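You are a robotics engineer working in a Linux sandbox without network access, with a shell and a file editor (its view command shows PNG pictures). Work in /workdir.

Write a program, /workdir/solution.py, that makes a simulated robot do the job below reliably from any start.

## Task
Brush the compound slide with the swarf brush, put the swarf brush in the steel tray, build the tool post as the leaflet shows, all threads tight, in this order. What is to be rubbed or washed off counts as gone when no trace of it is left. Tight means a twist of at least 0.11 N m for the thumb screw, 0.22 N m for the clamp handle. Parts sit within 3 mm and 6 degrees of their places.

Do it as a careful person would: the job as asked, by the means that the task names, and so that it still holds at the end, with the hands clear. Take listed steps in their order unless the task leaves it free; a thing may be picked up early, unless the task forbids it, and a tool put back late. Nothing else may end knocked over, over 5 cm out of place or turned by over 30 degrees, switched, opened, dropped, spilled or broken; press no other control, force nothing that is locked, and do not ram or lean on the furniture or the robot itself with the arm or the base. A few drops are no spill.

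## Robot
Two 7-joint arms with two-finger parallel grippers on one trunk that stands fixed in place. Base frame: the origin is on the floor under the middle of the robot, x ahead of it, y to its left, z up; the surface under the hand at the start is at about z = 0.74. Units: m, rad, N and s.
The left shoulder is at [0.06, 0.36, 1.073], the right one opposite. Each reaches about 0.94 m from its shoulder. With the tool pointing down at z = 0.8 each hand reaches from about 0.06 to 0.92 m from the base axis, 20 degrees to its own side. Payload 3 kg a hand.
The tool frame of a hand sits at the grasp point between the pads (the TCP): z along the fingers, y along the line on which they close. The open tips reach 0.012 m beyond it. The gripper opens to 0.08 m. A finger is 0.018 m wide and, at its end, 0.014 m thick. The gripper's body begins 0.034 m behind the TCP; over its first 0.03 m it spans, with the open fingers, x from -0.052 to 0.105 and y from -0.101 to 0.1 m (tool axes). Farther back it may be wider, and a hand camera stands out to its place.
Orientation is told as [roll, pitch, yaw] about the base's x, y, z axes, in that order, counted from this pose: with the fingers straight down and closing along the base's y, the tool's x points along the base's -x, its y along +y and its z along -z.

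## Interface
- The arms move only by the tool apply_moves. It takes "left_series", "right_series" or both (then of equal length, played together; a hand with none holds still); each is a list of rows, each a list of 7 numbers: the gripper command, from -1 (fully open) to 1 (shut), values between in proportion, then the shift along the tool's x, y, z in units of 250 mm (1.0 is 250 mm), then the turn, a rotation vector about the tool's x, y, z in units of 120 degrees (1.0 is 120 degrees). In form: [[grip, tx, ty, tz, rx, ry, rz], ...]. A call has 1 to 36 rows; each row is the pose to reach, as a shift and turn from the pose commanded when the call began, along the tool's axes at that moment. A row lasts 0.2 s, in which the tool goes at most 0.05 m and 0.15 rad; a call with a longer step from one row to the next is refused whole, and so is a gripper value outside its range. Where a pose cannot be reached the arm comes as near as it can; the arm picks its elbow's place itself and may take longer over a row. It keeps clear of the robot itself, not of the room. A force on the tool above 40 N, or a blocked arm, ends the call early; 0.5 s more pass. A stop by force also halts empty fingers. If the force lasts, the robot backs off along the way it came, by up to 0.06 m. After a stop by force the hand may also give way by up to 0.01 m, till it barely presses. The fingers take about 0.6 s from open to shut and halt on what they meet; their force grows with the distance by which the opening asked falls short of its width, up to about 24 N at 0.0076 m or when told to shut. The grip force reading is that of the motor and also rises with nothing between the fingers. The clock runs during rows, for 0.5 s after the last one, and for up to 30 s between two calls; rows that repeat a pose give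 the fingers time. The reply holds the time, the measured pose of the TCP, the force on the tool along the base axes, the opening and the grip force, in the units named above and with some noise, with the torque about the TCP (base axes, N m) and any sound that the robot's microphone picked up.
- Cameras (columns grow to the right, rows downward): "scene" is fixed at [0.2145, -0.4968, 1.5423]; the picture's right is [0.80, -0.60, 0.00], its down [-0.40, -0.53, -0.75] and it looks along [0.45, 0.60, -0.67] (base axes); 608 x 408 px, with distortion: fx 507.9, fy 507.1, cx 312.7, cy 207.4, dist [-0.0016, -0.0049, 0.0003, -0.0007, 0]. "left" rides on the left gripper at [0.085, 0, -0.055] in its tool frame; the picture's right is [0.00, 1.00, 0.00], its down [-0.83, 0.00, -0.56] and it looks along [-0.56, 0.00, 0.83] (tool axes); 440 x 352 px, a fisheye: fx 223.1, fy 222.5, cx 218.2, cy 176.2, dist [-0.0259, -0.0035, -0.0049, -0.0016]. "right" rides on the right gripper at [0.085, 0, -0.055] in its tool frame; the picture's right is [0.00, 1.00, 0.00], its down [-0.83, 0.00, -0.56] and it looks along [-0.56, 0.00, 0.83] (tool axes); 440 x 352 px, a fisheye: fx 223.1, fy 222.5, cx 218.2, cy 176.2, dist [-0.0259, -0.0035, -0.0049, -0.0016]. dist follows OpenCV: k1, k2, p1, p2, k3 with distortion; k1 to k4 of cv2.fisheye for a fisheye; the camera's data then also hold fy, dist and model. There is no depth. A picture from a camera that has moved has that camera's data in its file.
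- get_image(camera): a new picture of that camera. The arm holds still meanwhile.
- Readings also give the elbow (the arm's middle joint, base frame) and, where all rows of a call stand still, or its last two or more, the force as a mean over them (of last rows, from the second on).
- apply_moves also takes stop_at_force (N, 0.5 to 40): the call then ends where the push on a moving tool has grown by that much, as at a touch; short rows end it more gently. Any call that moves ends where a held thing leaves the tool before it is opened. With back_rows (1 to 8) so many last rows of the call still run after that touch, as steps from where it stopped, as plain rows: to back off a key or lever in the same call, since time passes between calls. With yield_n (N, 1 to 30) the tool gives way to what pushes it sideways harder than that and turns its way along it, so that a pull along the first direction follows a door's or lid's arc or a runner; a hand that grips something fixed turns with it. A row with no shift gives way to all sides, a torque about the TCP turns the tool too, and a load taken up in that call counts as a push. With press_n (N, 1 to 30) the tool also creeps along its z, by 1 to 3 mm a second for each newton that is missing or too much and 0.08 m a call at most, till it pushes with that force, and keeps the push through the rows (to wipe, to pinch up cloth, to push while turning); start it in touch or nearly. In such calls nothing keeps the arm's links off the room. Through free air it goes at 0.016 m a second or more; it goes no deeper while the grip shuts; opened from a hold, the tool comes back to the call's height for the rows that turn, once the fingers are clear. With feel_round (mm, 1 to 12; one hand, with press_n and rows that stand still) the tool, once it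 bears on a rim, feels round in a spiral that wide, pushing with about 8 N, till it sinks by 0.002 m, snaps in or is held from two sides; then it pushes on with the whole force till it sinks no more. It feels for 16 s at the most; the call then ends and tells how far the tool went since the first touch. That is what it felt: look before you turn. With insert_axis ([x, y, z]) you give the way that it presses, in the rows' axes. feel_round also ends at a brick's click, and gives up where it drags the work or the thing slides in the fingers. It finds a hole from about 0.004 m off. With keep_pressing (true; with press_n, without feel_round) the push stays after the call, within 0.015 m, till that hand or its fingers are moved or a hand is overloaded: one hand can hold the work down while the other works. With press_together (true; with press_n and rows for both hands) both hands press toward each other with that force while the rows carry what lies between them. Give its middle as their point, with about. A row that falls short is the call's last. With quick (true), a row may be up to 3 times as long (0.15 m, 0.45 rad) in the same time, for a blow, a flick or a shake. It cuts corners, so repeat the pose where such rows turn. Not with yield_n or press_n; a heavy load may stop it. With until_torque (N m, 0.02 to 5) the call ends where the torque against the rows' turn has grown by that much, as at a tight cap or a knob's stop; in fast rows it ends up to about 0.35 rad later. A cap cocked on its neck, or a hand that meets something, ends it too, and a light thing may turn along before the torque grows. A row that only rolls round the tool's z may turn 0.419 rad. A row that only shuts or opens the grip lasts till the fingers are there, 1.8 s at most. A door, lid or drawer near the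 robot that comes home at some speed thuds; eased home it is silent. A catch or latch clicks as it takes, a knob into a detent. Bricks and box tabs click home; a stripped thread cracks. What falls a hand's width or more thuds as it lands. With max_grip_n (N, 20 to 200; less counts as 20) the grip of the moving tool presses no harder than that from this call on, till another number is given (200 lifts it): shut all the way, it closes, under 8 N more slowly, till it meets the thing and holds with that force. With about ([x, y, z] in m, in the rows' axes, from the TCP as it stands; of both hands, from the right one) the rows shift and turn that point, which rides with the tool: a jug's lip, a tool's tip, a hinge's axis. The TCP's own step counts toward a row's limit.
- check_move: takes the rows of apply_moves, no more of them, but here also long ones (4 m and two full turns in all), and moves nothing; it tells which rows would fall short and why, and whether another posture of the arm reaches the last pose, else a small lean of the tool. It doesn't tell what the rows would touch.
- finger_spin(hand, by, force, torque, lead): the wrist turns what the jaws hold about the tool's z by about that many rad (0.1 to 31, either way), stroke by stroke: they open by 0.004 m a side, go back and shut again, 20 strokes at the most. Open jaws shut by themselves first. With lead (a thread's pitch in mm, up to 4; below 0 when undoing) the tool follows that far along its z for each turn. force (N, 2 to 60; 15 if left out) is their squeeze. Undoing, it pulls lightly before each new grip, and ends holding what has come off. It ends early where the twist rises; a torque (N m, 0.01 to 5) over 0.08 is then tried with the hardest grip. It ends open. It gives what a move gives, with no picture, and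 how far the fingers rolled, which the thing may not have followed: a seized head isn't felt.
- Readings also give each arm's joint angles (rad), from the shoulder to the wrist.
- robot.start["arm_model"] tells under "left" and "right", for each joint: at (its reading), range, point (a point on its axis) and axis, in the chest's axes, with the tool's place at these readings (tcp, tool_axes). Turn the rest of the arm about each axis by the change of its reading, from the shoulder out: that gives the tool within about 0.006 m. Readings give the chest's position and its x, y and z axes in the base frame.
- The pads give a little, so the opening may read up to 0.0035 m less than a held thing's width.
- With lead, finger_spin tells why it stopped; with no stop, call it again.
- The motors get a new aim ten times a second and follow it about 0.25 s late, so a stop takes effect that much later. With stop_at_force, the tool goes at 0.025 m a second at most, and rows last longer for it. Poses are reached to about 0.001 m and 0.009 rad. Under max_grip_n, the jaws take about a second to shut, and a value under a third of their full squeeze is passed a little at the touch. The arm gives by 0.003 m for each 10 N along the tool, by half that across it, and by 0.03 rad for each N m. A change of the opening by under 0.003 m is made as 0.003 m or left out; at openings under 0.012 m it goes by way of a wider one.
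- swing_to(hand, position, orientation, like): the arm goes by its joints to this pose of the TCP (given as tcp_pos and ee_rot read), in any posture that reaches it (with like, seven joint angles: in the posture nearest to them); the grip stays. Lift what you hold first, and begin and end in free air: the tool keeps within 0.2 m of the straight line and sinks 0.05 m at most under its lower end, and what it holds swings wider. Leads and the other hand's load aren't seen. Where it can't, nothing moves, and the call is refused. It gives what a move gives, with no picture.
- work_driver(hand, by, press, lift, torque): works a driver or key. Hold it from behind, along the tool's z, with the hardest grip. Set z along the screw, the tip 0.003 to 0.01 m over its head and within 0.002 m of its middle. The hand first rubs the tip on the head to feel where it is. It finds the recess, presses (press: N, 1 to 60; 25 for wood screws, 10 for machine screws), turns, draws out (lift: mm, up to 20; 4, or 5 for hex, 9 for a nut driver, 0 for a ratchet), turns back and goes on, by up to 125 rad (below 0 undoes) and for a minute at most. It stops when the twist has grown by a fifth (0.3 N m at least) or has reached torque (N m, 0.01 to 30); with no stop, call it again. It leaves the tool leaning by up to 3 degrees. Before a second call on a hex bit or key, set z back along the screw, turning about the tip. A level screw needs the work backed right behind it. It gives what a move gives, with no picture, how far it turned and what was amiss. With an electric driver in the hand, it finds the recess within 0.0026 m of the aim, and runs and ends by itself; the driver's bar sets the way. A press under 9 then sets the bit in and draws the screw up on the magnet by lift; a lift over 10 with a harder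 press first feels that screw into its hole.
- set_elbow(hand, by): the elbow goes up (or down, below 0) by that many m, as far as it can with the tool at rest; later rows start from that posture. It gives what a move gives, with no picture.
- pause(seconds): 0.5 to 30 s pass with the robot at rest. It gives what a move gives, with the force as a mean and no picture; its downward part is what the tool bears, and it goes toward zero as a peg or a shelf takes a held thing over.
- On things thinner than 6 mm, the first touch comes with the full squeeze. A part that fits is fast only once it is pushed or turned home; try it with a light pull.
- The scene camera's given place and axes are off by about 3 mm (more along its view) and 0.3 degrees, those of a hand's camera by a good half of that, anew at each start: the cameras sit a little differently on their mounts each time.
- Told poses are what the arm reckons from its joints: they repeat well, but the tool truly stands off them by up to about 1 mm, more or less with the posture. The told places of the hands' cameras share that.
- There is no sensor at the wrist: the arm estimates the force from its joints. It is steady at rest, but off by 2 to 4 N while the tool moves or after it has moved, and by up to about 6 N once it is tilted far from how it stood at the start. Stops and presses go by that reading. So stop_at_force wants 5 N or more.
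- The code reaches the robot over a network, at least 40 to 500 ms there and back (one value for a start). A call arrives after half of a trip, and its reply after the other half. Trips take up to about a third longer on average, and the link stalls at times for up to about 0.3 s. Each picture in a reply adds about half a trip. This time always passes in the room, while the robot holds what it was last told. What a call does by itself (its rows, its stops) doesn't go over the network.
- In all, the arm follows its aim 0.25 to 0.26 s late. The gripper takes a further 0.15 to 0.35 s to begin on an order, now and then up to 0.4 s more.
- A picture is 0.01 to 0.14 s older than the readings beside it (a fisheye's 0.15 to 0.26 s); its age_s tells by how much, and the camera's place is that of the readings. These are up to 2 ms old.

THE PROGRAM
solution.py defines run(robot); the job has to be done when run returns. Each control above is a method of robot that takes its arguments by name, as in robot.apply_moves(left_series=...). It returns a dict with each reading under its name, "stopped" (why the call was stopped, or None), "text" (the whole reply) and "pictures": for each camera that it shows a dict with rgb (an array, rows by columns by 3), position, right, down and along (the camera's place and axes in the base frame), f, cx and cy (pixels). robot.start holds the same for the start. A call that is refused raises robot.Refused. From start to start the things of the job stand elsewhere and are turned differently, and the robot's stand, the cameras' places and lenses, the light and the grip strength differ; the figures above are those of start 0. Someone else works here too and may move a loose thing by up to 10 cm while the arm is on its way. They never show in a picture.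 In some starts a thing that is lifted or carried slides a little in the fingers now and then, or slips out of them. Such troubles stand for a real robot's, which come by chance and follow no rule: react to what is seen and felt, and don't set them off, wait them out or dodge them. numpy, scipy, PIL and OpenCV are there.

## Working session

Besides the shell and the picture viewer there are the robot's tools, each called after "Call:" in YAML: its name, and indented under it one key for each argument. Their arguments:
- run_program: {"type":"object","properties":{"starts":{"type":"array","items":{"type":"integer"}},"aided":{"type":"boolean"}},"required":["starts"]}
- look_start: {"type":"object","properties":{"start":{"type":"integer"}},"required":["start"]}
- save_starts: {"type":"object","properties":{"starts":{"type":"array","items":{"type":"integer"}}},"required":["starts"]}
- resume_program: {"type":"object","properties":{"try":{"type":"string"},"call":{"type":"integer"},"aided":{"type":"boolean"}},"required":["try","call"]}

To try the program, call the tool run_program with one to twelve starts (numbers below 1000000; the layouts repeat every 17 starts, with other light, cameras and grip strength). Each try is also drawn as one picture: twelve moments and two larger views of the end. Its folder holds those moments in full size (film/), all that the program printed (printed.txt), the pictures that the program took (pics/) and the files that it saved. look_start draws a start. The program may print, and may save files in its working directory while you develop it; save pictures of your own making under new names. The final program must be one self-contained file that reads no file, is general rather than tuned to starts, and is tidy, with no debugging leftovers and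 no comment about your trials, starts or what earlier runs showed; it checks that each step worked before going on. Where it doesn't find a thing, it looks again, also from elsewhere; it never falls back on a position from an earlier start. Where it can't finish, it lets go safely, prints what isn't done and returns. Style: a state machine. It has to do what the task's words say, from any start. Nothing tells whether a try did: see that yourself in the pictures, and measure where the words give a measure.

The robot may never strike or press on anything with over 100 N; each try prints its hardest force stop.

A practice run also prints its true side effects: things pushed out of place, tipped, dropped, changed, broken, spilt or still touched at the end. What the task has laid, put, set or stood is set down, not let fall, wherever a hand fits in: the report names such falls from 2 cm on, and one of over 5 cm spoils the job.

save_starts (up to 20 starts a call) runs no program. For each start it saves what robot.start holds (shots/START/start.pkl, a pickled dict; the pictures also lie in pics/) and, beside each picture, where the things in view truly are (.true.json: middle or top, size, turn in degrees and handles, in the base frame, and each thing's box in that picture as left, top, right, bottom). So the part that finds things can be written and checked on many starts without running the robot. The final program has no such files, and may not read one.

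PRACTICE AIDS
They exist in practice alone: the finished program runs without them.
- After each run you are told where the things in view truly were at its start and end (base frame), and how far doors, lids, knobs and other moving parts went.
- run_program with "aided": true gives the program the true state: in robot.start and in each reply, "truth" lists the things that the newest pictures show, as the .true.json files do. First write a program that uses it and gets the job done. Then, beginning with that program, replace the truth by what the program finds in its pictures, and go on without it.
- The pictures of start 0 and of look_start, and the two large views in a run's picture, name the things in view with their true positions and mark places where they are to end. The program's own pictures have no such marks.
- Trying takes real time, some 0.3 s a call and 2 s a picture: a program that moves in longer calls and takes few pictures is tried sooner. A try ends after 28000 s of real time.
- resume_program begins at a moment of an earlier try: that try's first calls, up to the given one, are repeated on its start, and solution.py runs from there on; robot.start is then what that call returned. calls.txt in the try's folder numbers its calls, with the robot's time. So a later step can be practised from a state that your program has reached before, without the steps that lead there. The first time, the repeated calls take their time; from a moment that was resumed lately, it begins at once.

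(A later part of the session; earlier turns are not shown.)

View /workdir/view/a.png

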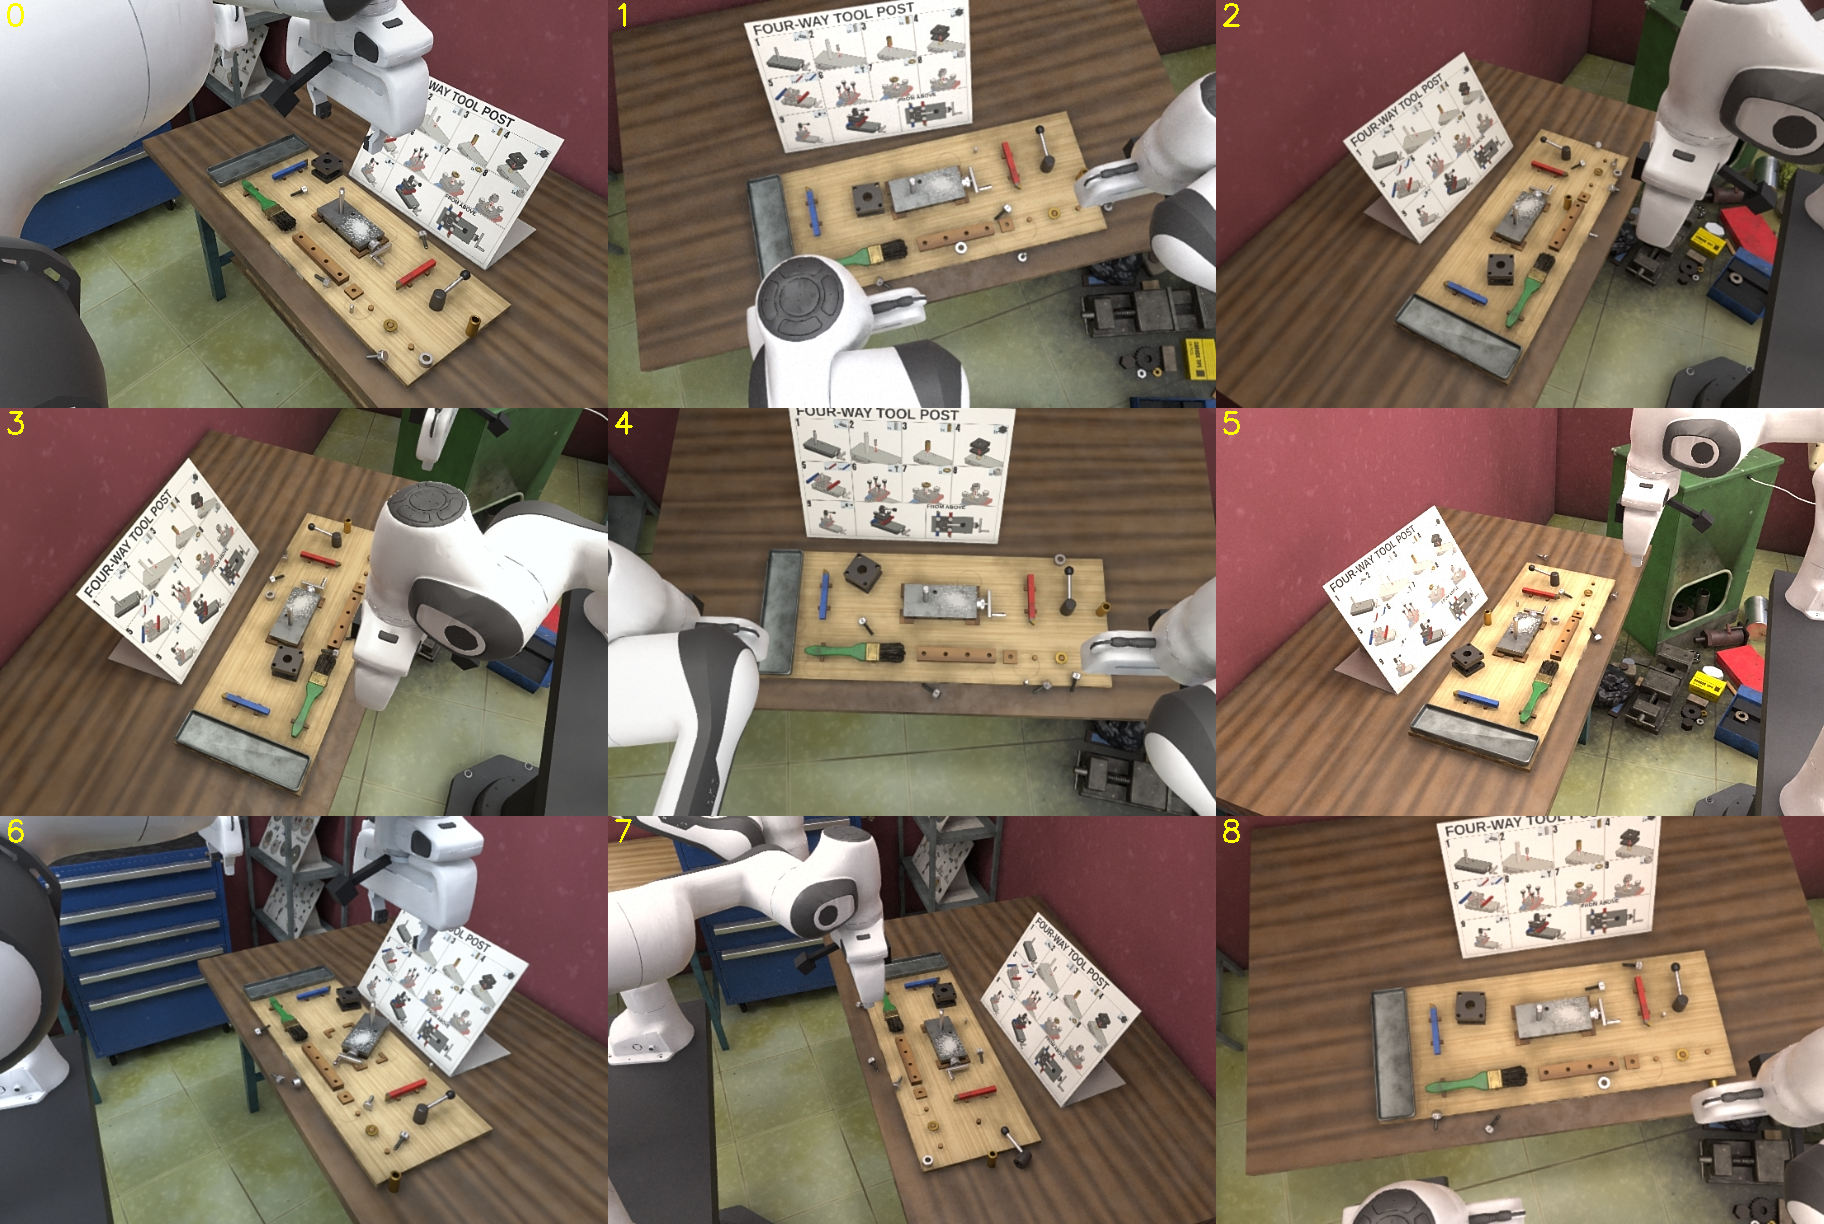

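View /workdir/view/b.png

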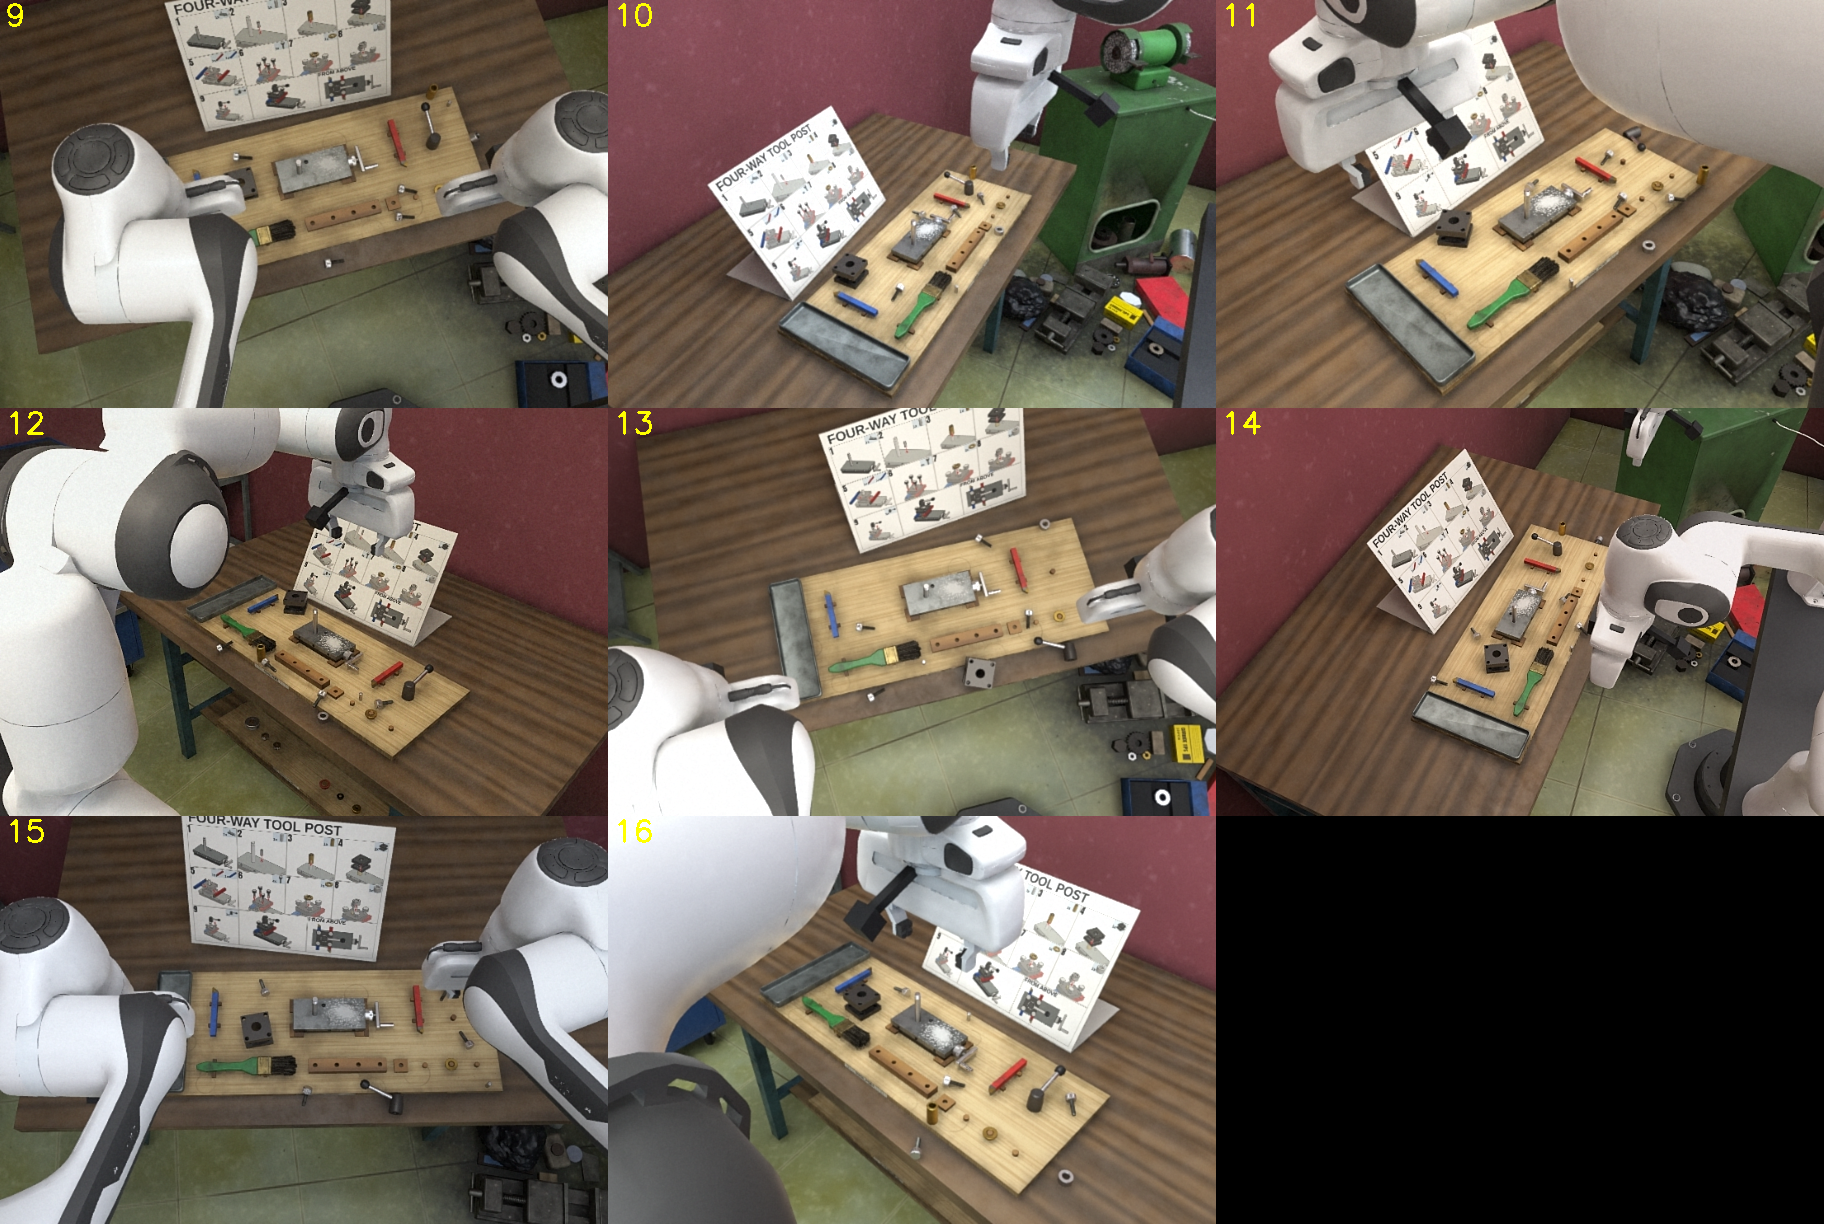

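```bash
cd /workdir; cat > tools/cam.py <<'E'
import numpy as np, cv2
class Cam:
    def __init__(s,p):
        s.pos=np.array(p['position'],float); s.R=np.array([p['right'],p['down'],p['along']],float).T
        u,_,vt=np.linalg.svd(s.R); s.R=u@vt
        s.f=np.array([p['f'],p.get('fy',p['f'])]); s.c=np.array([p['cx'],p['cy']]); s.d=np.array(p['dist']); s.fish=p['model']=='fisheye'; s.rgb=p.get('rgb')
    def project(s,P):
        q=(np.asarray(P,float)-s.pos)@s.R
        if s.fish:
            r=np.hypot(q[...,0],q[...,1])+1e-12; t=np.arctan2(r,q[...,2]); t2=t*t
            td=t*(1+t2*(s.d[0]+t2*(s.d[1]+t2*(s.d[2]+t2*s.d[3]))))
            return q[...,:2]*(td/r)[...,None]*s.f+s.c
        x=q[...,:2]/q[...,2:]; r2=(x*x).sum(-1,keepdims=True)
        return x*(1+s.d[0]*r2+s.d[1]*r2*r2)*s.f+s.c
    def ray(s,uv):
        x=(np.asarray(uv,float)-s.c)/s.f
        if s.fish:
            td=np.hypot(x[...,0],x[...,1])+1e-12; t=td.copy()
            for _ in range(8):
                t2=t*t; t=td/(1+t2*(s.d[0]+t2*(s.d[1]+t2*(s.d[2]+t2*s.d[3]))))
            q=np.concatenate([x*(np.sin(t)/td)[...,None],np.cos(t)[...,None]],-1)
        else:
            y=x.copy()
            for _ in range(5):
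                r2=(y*y).sum(-1,keepdims=True); y=x/(1+s.d[0]*r2+s.d[1]*r2*r2)
            q=np.concatenate([y,np.ones_like(y[...,:1])],-1); q/=np.linalg.norm(q,axis=-1,keepdims=True)
        return q@s.R.T
    def on_z(s,uv,z):
        r=s.ray(uv); return s.pos+r*((z-s.pos[2])/r[...,2])[...,None]
def tri(pairs):
    A=np.zeros((3,3)); b=np.zeros(3)
    for c,uv in pairs:
        r=c.ray(uv); M=np.eye(3)-np.outer(r,r); A+=M; b+=M@c.pos
    return np.linalg.solve(A,b)
E
python3 -c "
import sys; sys.path.insert(0,'tools')
from cam import *
import pickle
c={s:Cam(pickle.load(open(f'shots/{s}/start.pkl','rb'))['pictures']['scene']) for s in range(17)}
print(c[0].on_z(np.array([487,269.]),0.74), c[4].on_z(np.array([[1000-608,543-408.],[806-608,537-408]]),0.74), c[1].on_z(np.array([[786-608,152.],[972-608,123]]),0.74))
# top right corner of leaflet in start 0 : ray
for z in (0.9,0.95,1.0): print(z,c[0].on_z(np.array([564,140.]),z), c[1].on_z(np.array([745-608,23.]),z))
"
```

```text
[ 0.93061632 -0.15240624  0.74      ] [[ 0.91275449 -0.0310666   0.74      ]
 [ 0.91682021  0.39995011  0.74      ]] [[ 0.93917094  0.38309069  0.74      ]
 [ 0.91293526 -0.03623195  0.74      ]]
0.9 [ 1.23347671 -0.07895224  0.9       ] [1.16780759 0.39436865 0.9       ]
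0.95 [ 1.15415422 -0.1114797   0.95      ] [1.12880101 0.38469102 0.95      ]
1.0 [ 1.07483173 -0.14400716  1.        ] [1.08979443 0.37501339 1.        ]
```

```bash
cd /workdir; cat > tools/mv.py <<'E'
import numpy as np
from scipy.spatial.transform import Rotation as Rot
R0=np.diag([-1.,1,-1])
def rpy(r,p,y): return Rot.from_euler('xyz',[r,p,y]).as_matrix()@R0
def torpy(R): return Rot.from_matrix(R@R0).as_euler('xyz')
class Arm:
    def __init__(s,robot,side):
        s.robot=robot; s.side=side; s.grip=-1.; s.sync(robot.start)
    def sync(s,r):
        s.last=r; s.p=np.array(r[s.side+'_tcp_pos']); s.R=rpy(*r[s.side+'_ee_rot'])
    def rows(s,p,R,step=0.04,turn=0.13):
        d=s.R.T@(np.asarray(p)-s.p); w=Rot.from_matrix(s.R.T@R).as_rotvec()
        n=max(1,int(np.ceil(max(np.linalg.norm(d)/step,np.linalg.norm(w)/turn))))
        return [[s.grip,*(d*k/n/0.25),*(w*k/n/np.radians(120))] for k in range(1,n+1)]
    def go(s,p,R=None,step=0.04,turn=0.13,**kw):
        R=s.R if R is None else R
        while True:
            rows=s.rows(p,R,step,turn); part=rows[:36]
            r=s.robot.apply_moves(**{s.side+'_series':[[float(v) for v in x] for x in part]},**kw); s.last=r
            if r['stopped']: s.sync(r); return r
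            e=np.array(part[-1]); s.p=s.p+s.R@e[1:4]*0.25; s.R=s.R@Rot.from_rotvec(e[4:]*np.radians(120)).as_matrix()
            if len(rows)<=36: return r
E
cat > solution.py <<'E'
import sys,os,time
sys.path.insert(0,'/workdir/tools')
from mv import *
def run(robot):
    print(os.getcwd(), [a for a in dir(robot) if not a.startswith('_')])
    L=Arm(robot,'left'); Rr=Arm(robot,'right')
    r=Rr.go([0.45,-0.45,1.15]); print(r['text'], r.keys(), r['pictures'].keys())
    R=rpy(0,np.radians(-26),0)
    def at(c): return np.array(c)-R@np.array([0.085,0,-0.055])
    r=L.go(at([0.76,0.06,1.0]),R); print(r['text']); r=robot.get_image(camera='left'); print(r['text'],r.keys())
    robot.get_image(camera='scene')
    for y in (0.22,0.11,0.0,-0.09):
        for up in (0.07,-0.0,-0.06):
            c=np.array([0.875,y,0.95])+up*np.array([0.5,0,0.866])
            r=L.go(at(c),R); print(r['stopped'],r['left_tcp_pos'],L.p); robot.get_image(camera='left')
E
```

```text
(no output)
```

Call:
run_program:
  starts: [0]
  aided: true

```text
start 0: the program ran to its end; ended at 30 s after 28 calls; force stops 2, the hardest at 78 N; side effects: post red tool is still touched; picture: runs/003_start0/film.png
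truly, at the start (base frame, m): swarf brush middle [0.66, 0.3, 0.768], turned -90.0 degrees; compound slide middle [0.77, 0.074, 0.803], turned -90.0 degrees; post tray top [0.745, 0.437, 0.759], turned -90.0 degrees; index pin middle [0.626, -0.073, 0.765], turned -56.0 degrees; centre sleeve middle [0.771, -0.24, 0.776], turned 130.0 degrees; tool turret middle [0.853, 0.29, 0.776], turned -174.0 degrees; blue turning tool middle [0.783, 0.347, 0.768], turned -90.0 degrees; red turning tool middle [0.782, -0.085, 0.768], turned 90.0 degrees; thrust washer middle [0.66, -0.143, 0.764], turned -90.0 degrees; spacing collar middle [0.66, -0.232, 0.762], turned -120.0 degrees; thumb screw middle [0.871, -0.027, 0.762], turned -71.0 degrees; thumb screw middle [0.599, -0.172, 0.756], turned 123.0 degrees; thumb screw middle [0.628, 0.019, 0.762], turned 149.0 degrees; thumb screw middle [0.749, 0.269, 0.762], turned 117.0 degrees; clamp handle middle [0.8, -0.16, 0.781], turned 0.0 degrees; green brush bristles middle [0.66, 0.199, 0.769], turned to 0.6 degrees (shut 0.0, open 50.0)
truly, at the end (base frame, m): compound slide middle [0.77, 0.074, 0.803], turned -90.0 degrees; post tray top [0.745, 0.437, 0.759], turned -90.0 degrees; index pin middle [0.626, -0.073, 0.765], turned -56.0 degrees; centre sleeve middle [0.771, -0.24, 0.776], turned 130.0 degrees; tool turret middle [0.853, 0.29, 0.776], turned -174.0 degrees; red turning tool middle [0.782, -0.087, 0.768], turned 88.0 degrees; thrust washer middle [0.66, -0.143, 0.764], turned -90.0 degrees; spacing collar middle [0.66, -0.232, 0.762], turned -120.0 degrees; thumb screw middle [0.871, -0.027, 0.762], turned -71.0 degrees; thumb screw middle [0.599, -0.172, 0.756], turned 123.0 degrees; thumb screw middle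 [0.628, 0.019, 0.762], turned 149.0 degrees; clamp handle middle [0.8, -0.16, 0.781], turned 0.0 degrees; tool post board middle [0.745, 0.115, 0.755], turned -90.0 degrees; leaflet middle [1.011, 0.062, 0.873], turned -87.0 degrees
truly, parts that move: green brush bristles turns from 0 (shut) to 50 (open) degrees: 0.6 at the start, 0.6 to 0.6 on the way, 0.6 at the end
position: [0.0002, 0.0001, 1.073]
chest axes: [[1.0, -0.0001, -0.0001], [0.0001, 1.0, -0.0002], [0.0001, 0.0002, 1.0]] dict_keys(['stopped', 'text', 'time', 'left_tcp_pos', 'left_ee_rot', 'left_force', 'left_wrist_torque', 'left_opening', 'left_finger_force', 'left_joint angles', 'left_elbow', 'right_tcp_pos', 'right_ee_rot', 'right_force', 'right_wrist_torque', 'right_opening', 'right_finger_force', 'right_joint angles', 'right_elbow', "right joints allow a turn about the tool's z of", 'chest position', 'chest axes', 'truth', 'pictures']) dict_keys([])
time: 6.2
left_tcp_pos: [0.8609, 0.061, 0.9871]
left_ee_rot: [0.002, -0.448, 0.004]
left_force: [0.6, 0.4, -0.8]
left_wrist_torque: [-0.02, 0.05, 0.12]
left_opening: 0.08
left_finger_force: 0.0
left_joint angles: [0.358, 0.93, 0.04, 0.993, -0.269, 0.815, 0.524]
left_elbow: [0.342, 0.2508, 1.196]
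right_tcp_pos: [0.4503, -0.4499, 1.1502]
right_ee_rot: [0.0, 0.0, 0.0]
right_force: [1.5, 1.0, 0.6]
right_wrist_torque: [-0.09, 0.2, -0.09]
right_opening: 0.08
right_finger_force: 0.1
right_joint angles: [0.105, -0.522, -0.278, 2.363, -0.143, 1.286, -0.098]
right_elbow: [-0.026, -0.3919, 1.3869]
left joints allow a turn about the tool's z of: [4.363, -1.745]
chest position: [0.0001, -0.0001, 1.073]
chest axes: [[1.0, 0.0, 0.0], [0.0, 1.0, 0.0], [0.0, 0.0, 1.0]]
taken dict_keys(['stopped', 'text', 'taken', 'truth', 'pictures'])
None [0.9081, 0.1146, 0.9907] [1.01050791 0.22       0.99844787]
None [0.8736, 0.1135, 0.9301] [0.97550791 0.22       0.93782787]
None [0.8435, 0.1139, 0.878] [0.94550791 0.22       0.88586787]
None [0.8849, 0.0433, 0.9507] [1.01050791 0.11       0.99844787]
None [0.8492, 0.0431, 0.8904] [0.97550791 0.11       0.93782787]
None [0.8199, 0.0423, 0.8389] [0.94550791 0.11       0.88586787]
None [0.8555, -0.019, 0.9022] [ 1.01050791e+00 -5.55111512e-17  9.98447875e-01]
None [0.8213, -0.0189, 0.8426] [ 9.75507907e-01 -6.07221786e-21  9.37827875e-01]
stopped in row 2 (left hand): the force on the tool passed its limit at 78 N (the readings are from after the stop); the commanded pose is now the measured one [0.7946, -0.0194, 0.7968] [ 0.7946 -0.0194  0.7968]
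None [0.8422, -0.0351, 0.844] [ 1.01050791 -0.09        0.99844787]
None [0.8098, -0.0356, 0.7882] [ 0.97550791 -0.09        0.93782787]
stopped in row 2 (left hand): the force on the tool passed its limit at 56 N (the readings are from after the stop); the commanded pose is now the measured one [0.8039, -0.036, 0.7869] [ 0.8039 -0.036   0.7869]
```

```bash
cd /workdir/runs/003_start0; ls . film pics; head -30 printed.txt; cat calls.txt
```

```text
.:
calls.txt
film
film.png
pics
printed.txt
solution.py

film:
00_0s.png
01_6s.png
02_6s.png
03_7s.png
04_13s.png
05_13s.png
06_18s.png
07_18s.png
08_24s.png
09_29s.png
10_29s.png
11_30s.png

pics:
000_left.json
000_left.png
000_right.json
000_right.png
000_scene.json
000_scene.png
004_left.json
004_left.png
005_scene.json
005_scene.png
007_left.json
007_left.png
009_left.json
009_left.png
012_left.json
012_left.png
014_left.json
014_left.png
016_left.json
016_left.png
019_left.json
019_left.png
021_left.json
021_left.png
023_left.json
023_left.png
026_left.json
026_left.png
028_left.json
028_left.png
030_left.json
030_left.png
033_left.json
033_left.png
/workdir/runs/003_start0 ['Refused', 'start']
time: 2.7
left_tcp_pos: [0.5837, 0.2828, 1.1616]
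left_ee_rot: [0.0, -0.002, -0.002]
left_force: [0.4, 0.2, 0.0]
left_wrist_torque: [-0.06, 0.26, 0.01]
left_opening: 0.08
left_finger_force: 0.0
left_joint angles: [0.096, -0.105, 0.047, 1.957, 0.005, 1.288, 0.141]
left_elbow: [0.108, 0.351, 1.396]
right_tcp_pos: [0.4503, -0.45, 1.1502]
right_ee_rot: [0.003, -0.002, 0.002]
right_force: [0.7, 0.2, -1.0]
right_wrist_torque: [-0.03, -0.06, -0.13]
right_opening: 0.08
right_finger_force: 0.0
right_joint angles: [0.105, -0.522, -0.279, 2.363, -0.14, 1.285, -0.101]
right_elbow: [-0.0261, -0.392, 1.386]
right joints allow a turn about the tool's z of: [3.316, -4.363]
chest position: [0.0002, 0.0001, 1.073]
chest axes: [[1.0, -0.0001, -0.0001], [0.0001, 1.0, -0.0002], [0.0001, 0.0002, 1.0]] dict_keys(['stopped', 'text', 'time', 'left_tcp_pos', 'left_ee_rot', 'left_force', 'left_wrist_torque', 'left_opening', 'left_finger_force', 'left_joint angles', 'left_elbow', 'right_tcp_pos', 'right_ee_rot', 'right_force', 'right_wrist_torque', 'right_opening', 'right_finger_force', 'right_joint angles', 'right_elbow', "right joints allow a turn about the tool's z of", 'chest position', 'chest axes', 'truth', 'pictures']) dict_keys([])
time: 6.2
left_tcp_pos: [0.8609, 0.061, 0.9871]
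left_ee_rot: [0.002, -0.448, 0.004]
left_force: [0.6, 0.4, -0.8]
left_wrist_torque: [-0.02, 0.05, 0.12]
left_opening: 0.08
left_finger_force: 0.0
left_joint angles: [0.358, 0.93, 0.04, 0.993, -0.269, 0.815, 0.524]
left_elbow: [0.342, 0.2508, 1.196]
1 2.7 s apply_moves
2 6.2 s apply_moves
3 6.4 s get_image
4 6.8 s get_image
5 8.6 s apply_moves
6 8.8 s get_image
7 11.1 s apply_moves
8 11.3 s get_image
9 12.6 s apply_moves
10 12.9 s get_image
11 15.1 s apply_moves
12 15.3 s get_image
13 16.9 s apply_moves
14 17.2 s get_image
15 18.4 s apply_moves
16 18.7 s get_image
17 20.5 s apply_moves
18 20.8 s get_image
19 22.3 s apply_moves
20 22.6 s get_image
21 24.1 s apply_moves
22 24.4 s get_image
23 25.9 s apply_moves
24 26.1 s get_image
25 27.7 s apply_moves
26 28.0 s get_image
27 29.3 s apply_moves
28 29.6 s get_image
```

View /workdir/runs/003_start0/film.png

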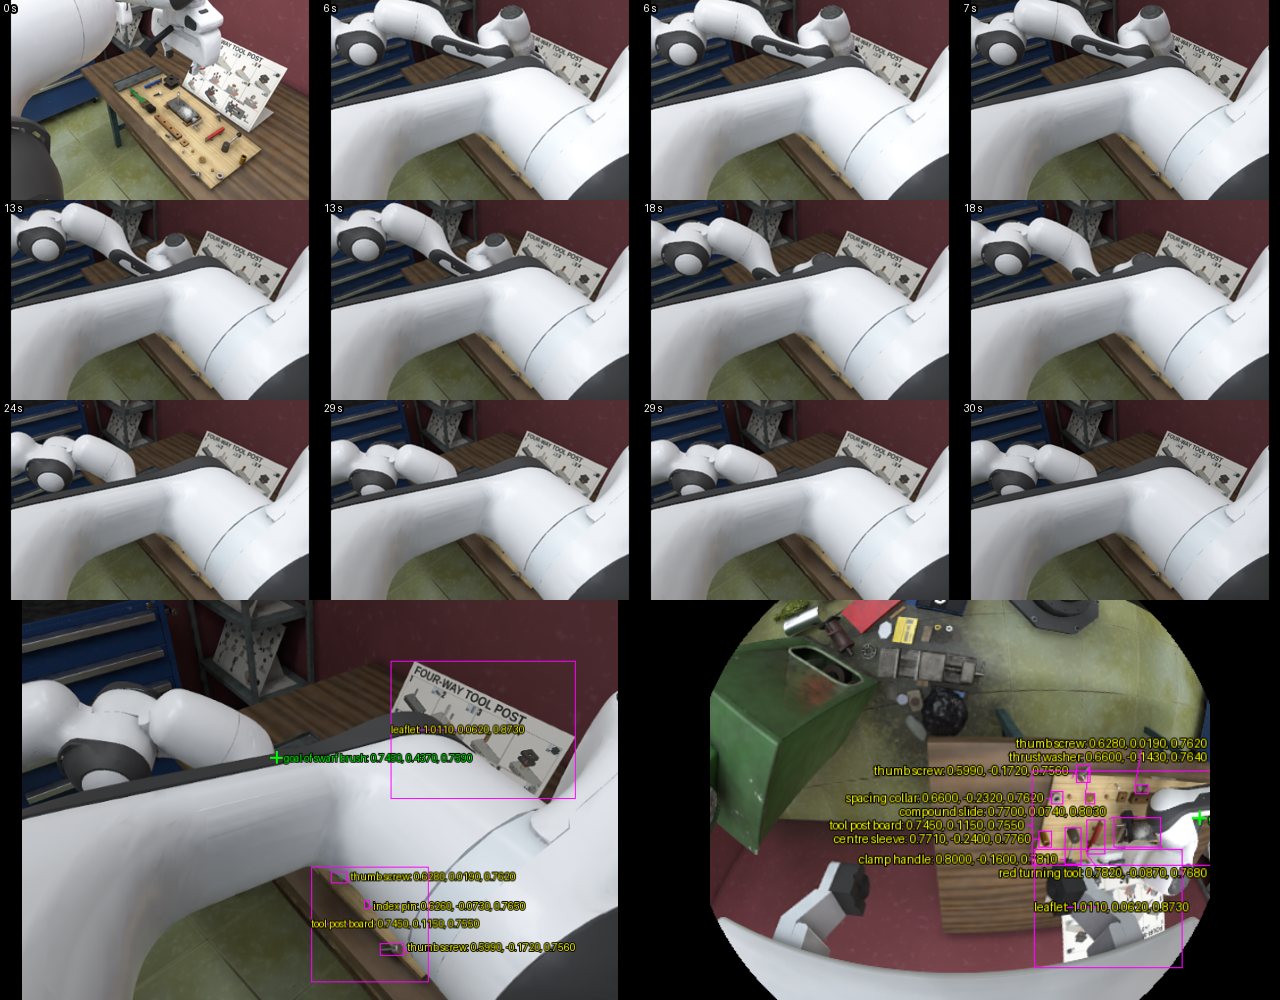

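```bash
cd /workdir/runs/003_start0/pics; python3 -c "
import cv2,numpy as np
ims=[cv2.resize(cv2.imread(f'{n}_left.png')[::-1,::-1],None,fx=2,fy=2,interpolation=cv2.INTER_CUBIC) for n in ['004','007','009','016']]
cv2.imwrite('/workdir/view/a.png',np.vstack([np.hstack(ims[:2]),np.hstack(ims[2:])]))"
```

```text
(no output)
```

View /workdir/view/a.png

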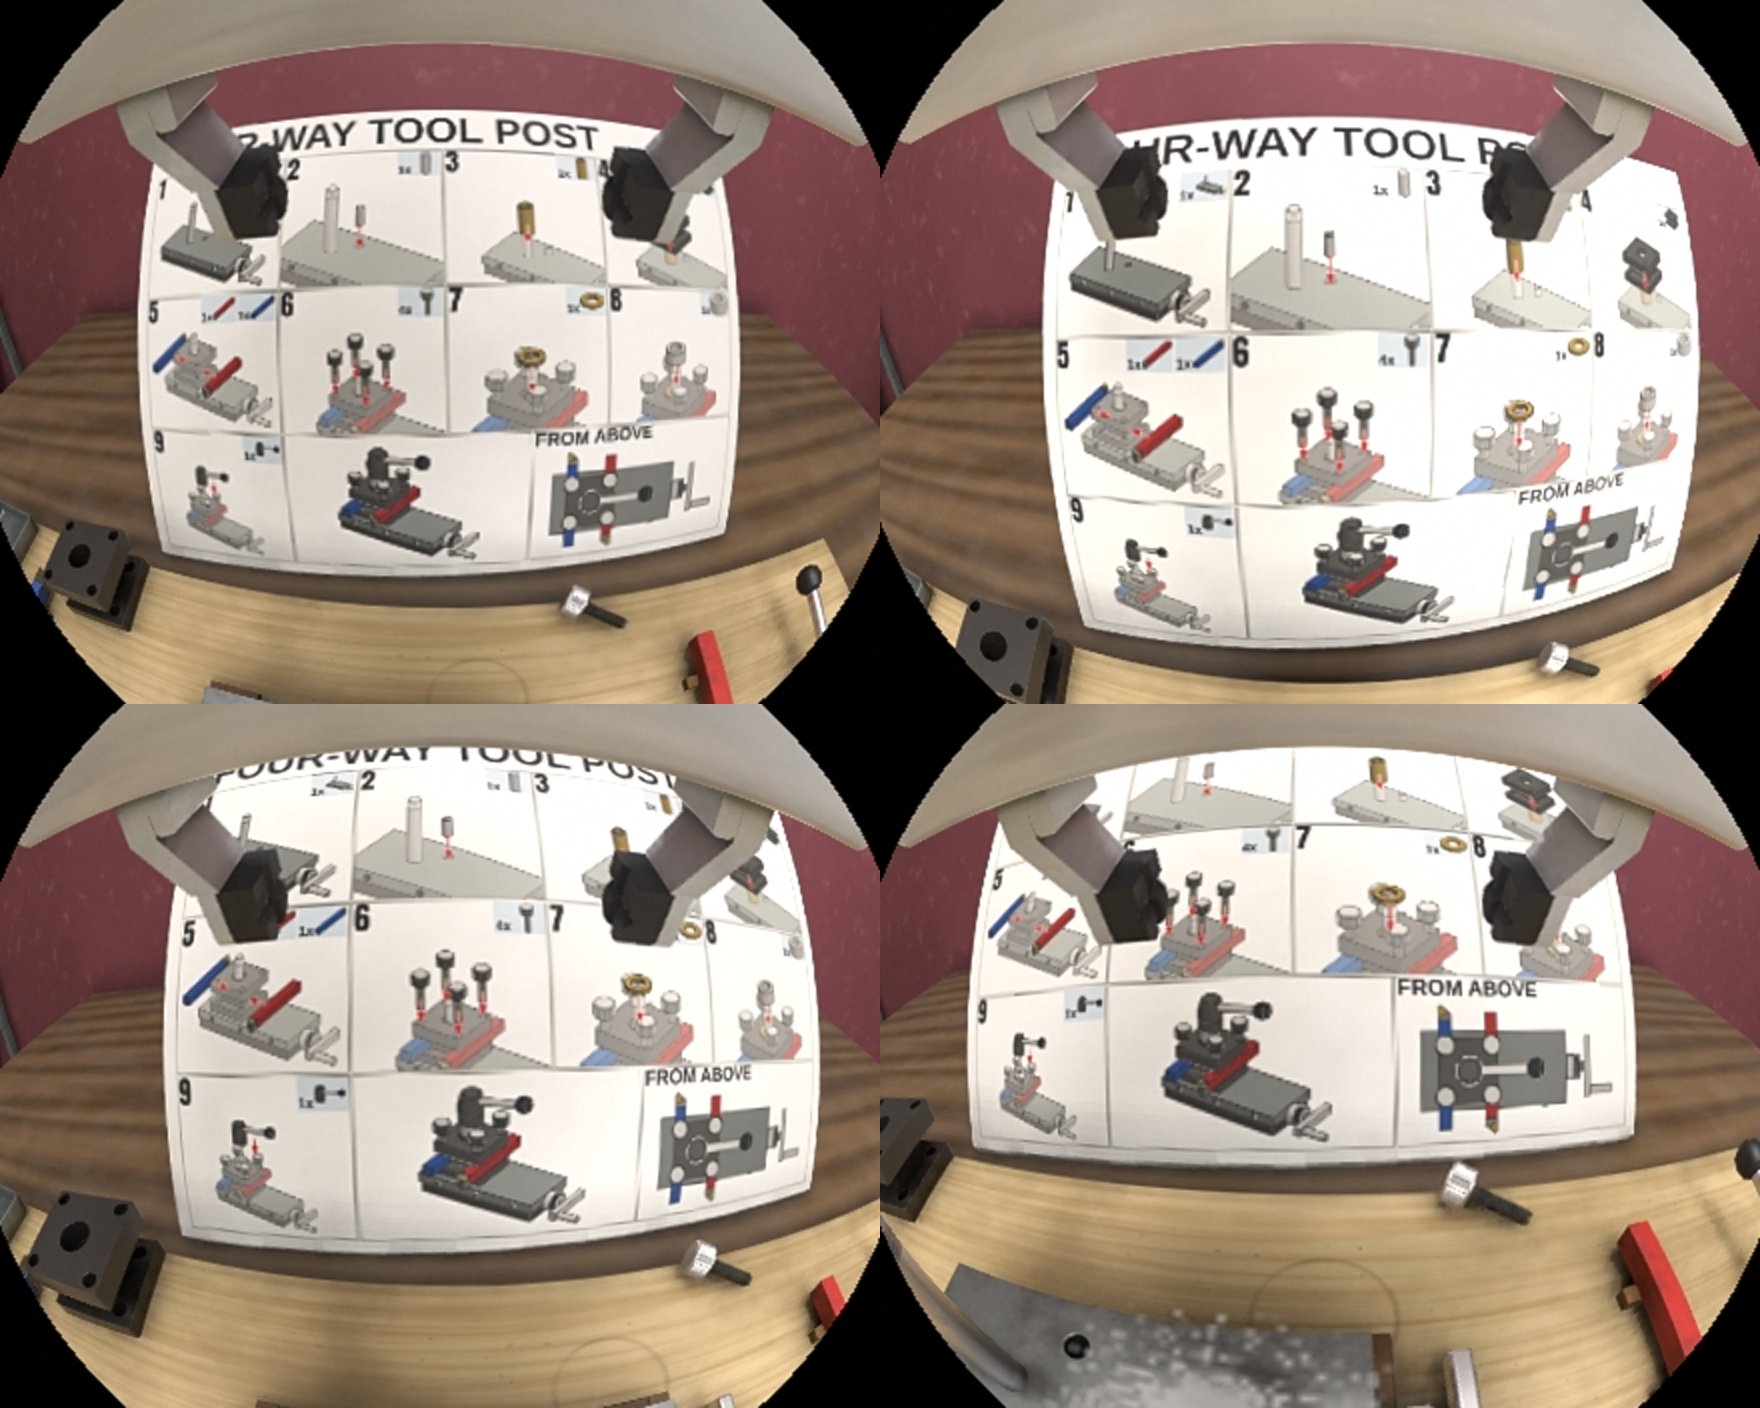

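```bash
cd /workdir; cat > tools/mv.py <<'E'
import numpy as np
from scipy.spatial.transform import Rotation as Rot
R0=np.diag([-1.,1,-1])
D=np.radians
def rpy(r,p,y): return Rot.from_euler('xyz',[r,p,y]).as_matrix()@R0
def torpy(R): return Rot.from_matrix(R@R0).as_euler('xyz')
def at(c,R): return np.array(c)-R@np.array([0.085,0,-0.055])
def notes(r): return ' | '.join(l for l in r['text'].split('\n') if not l.startswith(('left_','right_','chest','time')))
class Arm:
    def __init__(s,robot,side):
        s.robot=robot; s.side=side; s.grip=-1. if robot.start[side+'_opening']>0.075 else 1.; s.sync(robot.start)
    def sync(s,r):
        s.last=r; s.p=np.array(r[s.side+'_tcp_pos']); s.R=rpy(*r[s.side+'_ee_rot'])
    def rows(s,p,R,step=0.04,turn=0.13):
        d=s.R.T@(np.asarray(p)-s.p); w=Rot.from_matrix(s.R.T@R).as_rotvec()
        n=max(1,int(np.ceil(max(np.linalg.norm(d)/step,np.linalg.norm(w)/turn))))
        return [[float(v) for v in [s.grip,*(d*k/n/0.25),*(w*k/n/np.radians(120))]] for k in range(1,n+1)]
    def check(s,p,R=None):
        R=s.R if R is None else R
        return s.robot.check_move(**{s.side+'_series':s.rows(p,R,0.1,0.3)})
    def go(s,p,R=None,step=0.04,turn=0.13,**kw):
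        R=s.R if R is None else R
        while True:
            rows=s.rows(p,R,step,turn); part=rows[:36]
            r=s.robot.apply_moves(**{s.side+'_series':part},**kw); s.last=r
            if r['stopped']: print('STOP',notes(r)); s.sync(r); return r
            e=np.array(part[-1]); s.p=s.p+s.R@e[1:4]*0.25; s.R=s.R@Rot.from_rotvec(e[4:]*np.radians(120)).as_matrix()
            if np.linalg.norm(s.p-r[s.side+'_tcp_pos'])>0.006: print('SHORT',notes(r),s.p,r[s.side+'_tcp_pos'],r[s.side+'_joint angles']); s.sync(r); return r
            if len(rows)<=36: return r
    def pic(s): return s.robot.get_image(camera=s.side)
E
cat > solution.py <<'E'
import sys,os,time
sys.path.insert(0,'/workdir/tools')
from mv import *
def run(robot):
    L=Arm(robot,'left'); A=Arm(robot,'right')
    L.go([0.5,0.4,1.1])
    A.go([0.6,-0.2,1.0])
    for p in ([0.77,-0.015,0.84],[0.79,-0.035,0.84],[0.79,0.005,0.84],[0.85,-0.36,0.84],[0.86,-0.36,0.84],[0.87,-0.36,0.84],[0.86,-0.36,0.76]):
        r=A.check(p); print(p,np.hypot(p[0]-.06,p[1]+.36),r)
    R=rpy(0,D(-45),0)
    for c in ([0.78,-0.2,0.87],[0.81,-0.22,0.85],[0.81,-0.2,0.86],[0.82,-0.19,0.86],[0.81,-0.1,0.86],[0.81,-0.15,0.92],[0.83,-0.25,0.97],[0.78,-0.1,0.97]):
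        r=A.go(at(c,R),R); print(r['right_tcp_pos'],r['right_joint angles']); A.pic()
    A.go([0.6,-0.3,1.0],rpy(0,0,0))
    R=rpy(0,D(-45),0)
    L.go([0.7,0.1,1.0],R)
    for c in ([0.78,0.06,0.90],[0.80,0.06,0.95]):
        r=L.go(at(c,R),R); print(r['left_tcp_pos'],r['left_joint angles']); L.pic()
E
```

```text
(no output)
```

Call:
run_program:
  starts: [3]
  aided: true

```text
start 3: the program ran to its end; ended at 30 s after 31 calls; force stops 0; side effects: none; picture: runs/004_start3/film.png
truly, at the start (base frame, m): swarf brush middle [0.66, 0.15, 0.768], turned -90.0 degrees; compound slide middle [0.77, -0.076, 0.803], turned -90.0 degrees; post tray top [0.745, 0.287, 0.759], turned -90.0 degrees; centre sleeve middle [0.756, -0.368, 0.776], turned -51.0 degrees; tool turret middle [0.736, 0.08, 0.776], turned -175.0 degrees; blue turning tool middle [0.783, 0.197, 0.768], turned -90.0 degrees; red turning tool middle [0.782, -0.235, 0.768], turned 90.0 degrees; thrust washer middle [0.66, -0.293, 0.764], turned -90.0 degrees; spacing collar middle [0.856, -0.084, 0.762], turned -163.0 degrees; thumb screw middle [0.876, -0.22, 0.762], turned -24.0 degrees; thumb screw middle [0.864, -0.142, 0.762], turned -77.0 degrees; thumb screw middle [0.663, 0.011, 0.762], turned -49.0 degrees; thumb screw middle [0.624, -0.047, 0.762], turned -21.0 degrees; clamp handle middle [0.8, -0.31, 0.781], turned 0.0 degrees; green brush bristles middle [0.66, 0.049, 0.769], turned to 0.6 degrees (shut 0.0, open 50.0); steel tray middle [0.745, 0.287, 0.764], turned -90.0 degrees
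truly, at the end (base frame, m): swarf brush middle [0.66, 0.15, 0.768], turned -90.0 degrees; compound slide middle [0.77, -0.076, 0.803], turned -90.0 degrees; post tray top [0.745, 0.287, 0.759], turned -90.0 degrees; index pin middle [0.622, -0.191, 0.765], turned -44.0 degrees; centre sleeve middle [0.756, -0.368, 0.776], turned -51.0 degrees; tool turret middle [0.736, 0.08, 0.776], turned -175.0 degrees; blue turning tool middle [0.783, 0.197, 0.768], turned -90.0 degrees; red turning tool middle [0.782, -0.235, 0.768], turned 90.0 degrees; thrust washer middle [0.66, -0.293, 0.764], turned -90.0 degrees; spacing collar middle [0.856, -0.084, 0.762], turned -163.0 degrees; thumb screw middle [0.876, -0.22, 0.762], turned -24.0 degrees; thumb screw middle [0.864, -0.142, 0.762], turned -77.0 degrees; thumb screw middle [0.663, 0.011, 0.762], turned -49.0 degrees; thumb screw middle [0.624, -0.047, 0.762], turned -21.0 degrees; clamp handle middle [0.8, -0.31, 0.781], turned 0.0 degrees; leaflet middle [1.043, -0.007, 0.873], turned -89.0 degrees
truly, parts that move: green brush bristles turns from 0 (shut) to 50 (open) degrees: 0.6 at the start, 0.6 to 0.6 on the way, 0.6 at the end
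058, 0.058, 0.042], 'yaw': -175.0, 'tilt': 0, 'foot_top_z': [0.755, 0.797]}, {'name': 'blue turning tool', 'centre': [0.783, 0.197, 0.768], 'size': [0.012, 0.11, 0.012], 'yaw': -90.0, 'tilt': 0, 'foot_top_z': [0.762, 0.774]}, {'name': 'red turning tool', 'centre': [0.782, -0.235, 0.768], 'size': [0.012, 0.11, 0.012], 'yaw': 90.0, 'tilt': 0, 'foot_top_z': [0.762, 0.774]}, {'name': 'thrust washer', 'centre': [0.66, -0.293, 0.764], 'size': [0.026, 0.026, 0.004], 'yaw': -90.0, 'tilt': 0, 'foot_top_z': [0.762, 0.766]}, {'name': 'spacing collar', 'centre': [0.856, -0.084, 0.762], 'size': [0.024, 0.024, 0.014], 'yaw': -163.0, 'tilt': 0, 'foot_top_z': [0.755, 0.769]}, {'name': 'thumb screw', 'centre': [0.876, -0.22, 0.762], 'size': [0.018, 0.018, 0.042], 'yaw': -24.0, 'tilt': 80, 'foot_top_z': [0.748, 0.776]}, {'name': 'thumb screw', 'centre': [0.864, -0.142, 0.762], 'size': [0.018, 0.018, 0.042], 'yaw': -77.0, 'tilt': 80, 'foot_top_z': [0.748, 0.776]}, {'name': 'thumb screw', 'centre': [0.663, 0.011, 0.762], 'size': [0.018, 0.018, 0.042], 'yaw': -49.0, 'tilt': 80, 'foot_top_z': [0.748, 0.776]}, {'name': 'thumb screw', 'centre': [0.624, -0.047, 0.762], 'size': [0.018, 0.018, 0.042], 'yaw': -21.0, 'tilt': 80, 'foot_top_z': [0.748, 0.776]}, {'name': 'clamp handle', 'centre': [0.8, -0.31, 0.781], 'size': [0.094, 0.028, 0.054], 'yaw': 0.0, 'tilt': 4, 'foot_top_z': [0.75, 0.811]}, {'name': 'tool post board', 'centre': [0.745, -0.035, 0.755], 'size': [0.72, 0.28, 0.031], 'yaw': -90.0, 'tilt': 0, 'foot_top_z': [0.74, 0.771]}, {'name': 'green brush bristles', 'centre': [0.66, 0.049, 0.769], 'moves': 'turns', 'axis': [1.0, 0.0, 0.0], 'pivot': [0.66, 0.074, 0.769], 'now': 0.6, 'shut_open': [0.0, 50.0]}], 'pictures': {}}
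[0.8784, -0.1999, 0.8906] [0.342, 0.932, -0.234, 1.44, -0.333, 0.017, 0.609]
[0.9092, -0.2207, 0.8712] [0.241, 1.056, -0.152, 1.253, -0.321, 0.068, 0.534]
[0.9088, -0.2006, 0.8815] [0.283, 1.047, -0.175, 1.241, -0.314, 0.096, 0.56]
[0.9191, -0.1905, 0.8808] [0.279, 1.094, -0.159, 1.15, -0.304, 0.141, 0.552]
[0.9089, -0.1005, 0.8807] [0.436, 1.162, -0.25, 1.026, -0.288, 0.241, 0.681]
[0.9089, -0.149, 0.9395] [0.36, 0.977, -0.188, 1.204, -0.291, 0.22, 0.576]
[0.929, -0.2495, 0.9909] [0.143, 0.892, -0.037, 1.223, -0.248, 0.253, 0.346]
[0.8786, -0.1007, 0.9916] [0.487, 0.841, -0.255, 1.314, -0.318, 0.274, 0.665]
[0.8784, 0.0612, 0.9208] [0.265, 1.007, 0.117, 1.133, -0.939, 0.382, 1.068]
[0.8985, 0.0616, 0.9712] [0.237, 1.018, 0.192, 1.007, -0.846, 0.487, 0.911]
```

```bash
cd /workdir/runs/004_start3; cut -c1-700 printed.txt | head -7 | sed "s/'truth.*//"; ls pics | grep png; python3 -c "
import cv2,numpy as np,glob
f=sorted(glob.glob('pics/*.png'))[3:]
ims=[cv2.resize(cv2.imread(n)[::-1,::-1],None,fx=1.0,fy=1.0,interpolation=cv2.INTER_CUBIC) for n in f]
ims+= [ims[0]*0]*2
cv2.imwrite('/workdir/view/a.png',np.vstack([np.hstack(ims[i*4:i*4+4]) for i in range(3)]))"
```

```text
[0.77, -0.015, 0.84] 0.7893826701923472 {'stopped': None, 'text': 'every row is in reach', 'every row is in reach': '', 
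[0.79, -0.035, 0.84] 0.7990775932285925 {'stopped': None, 'text': 'every row is in reach', 'every row is in reach': '', 
[0.79, 0.005, 0.84] 0.8161648117874232 {'stopped': None, 'text': 'right hand would fall short: row 4 (row 4: the arm is stretched; short by 0.011 m and 0.0 rad; no clear posture reaches the last pose from here; it does with the tool turned by [0.367, -0.367, 0.0] rad about the base axes)', 'right hand would fall short': 'row 4 (row 4: the arm is stretched; short by 0.011 m and 0.0 rad; no clear posture reaches the last pose from here; it does with the tool turned by [0.367, -0.367, 0.0] rad about the base axes)', 
[0.85, -0.36, 0.84] 0.79 {'stopped': None, 'text': 'every row is in reach', 'every row is in reach': '', 
[0.86, -0.36, 0.84] 0.8 {'stopped': None, 'text': 'every row is in reach', 'every row is in reach': '', 
[0.87, -0.36, 0.84] 0.81 {'stopped': None, 'text': 'every row is in reach', 'every row is in reach': '', 
[0.86, -0.36, 0.76] 0.8 {'stopped': None, 'text': 'every row is in reach', 'every row is in reach': '', 
000_left.png
000_right.png
000_scene.png
012_right.png
014_right.png
017_right.png
019_right.png
021_right.png
024_right.png
026_right.png
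028_right.png
033_left.png
036_left.png
```

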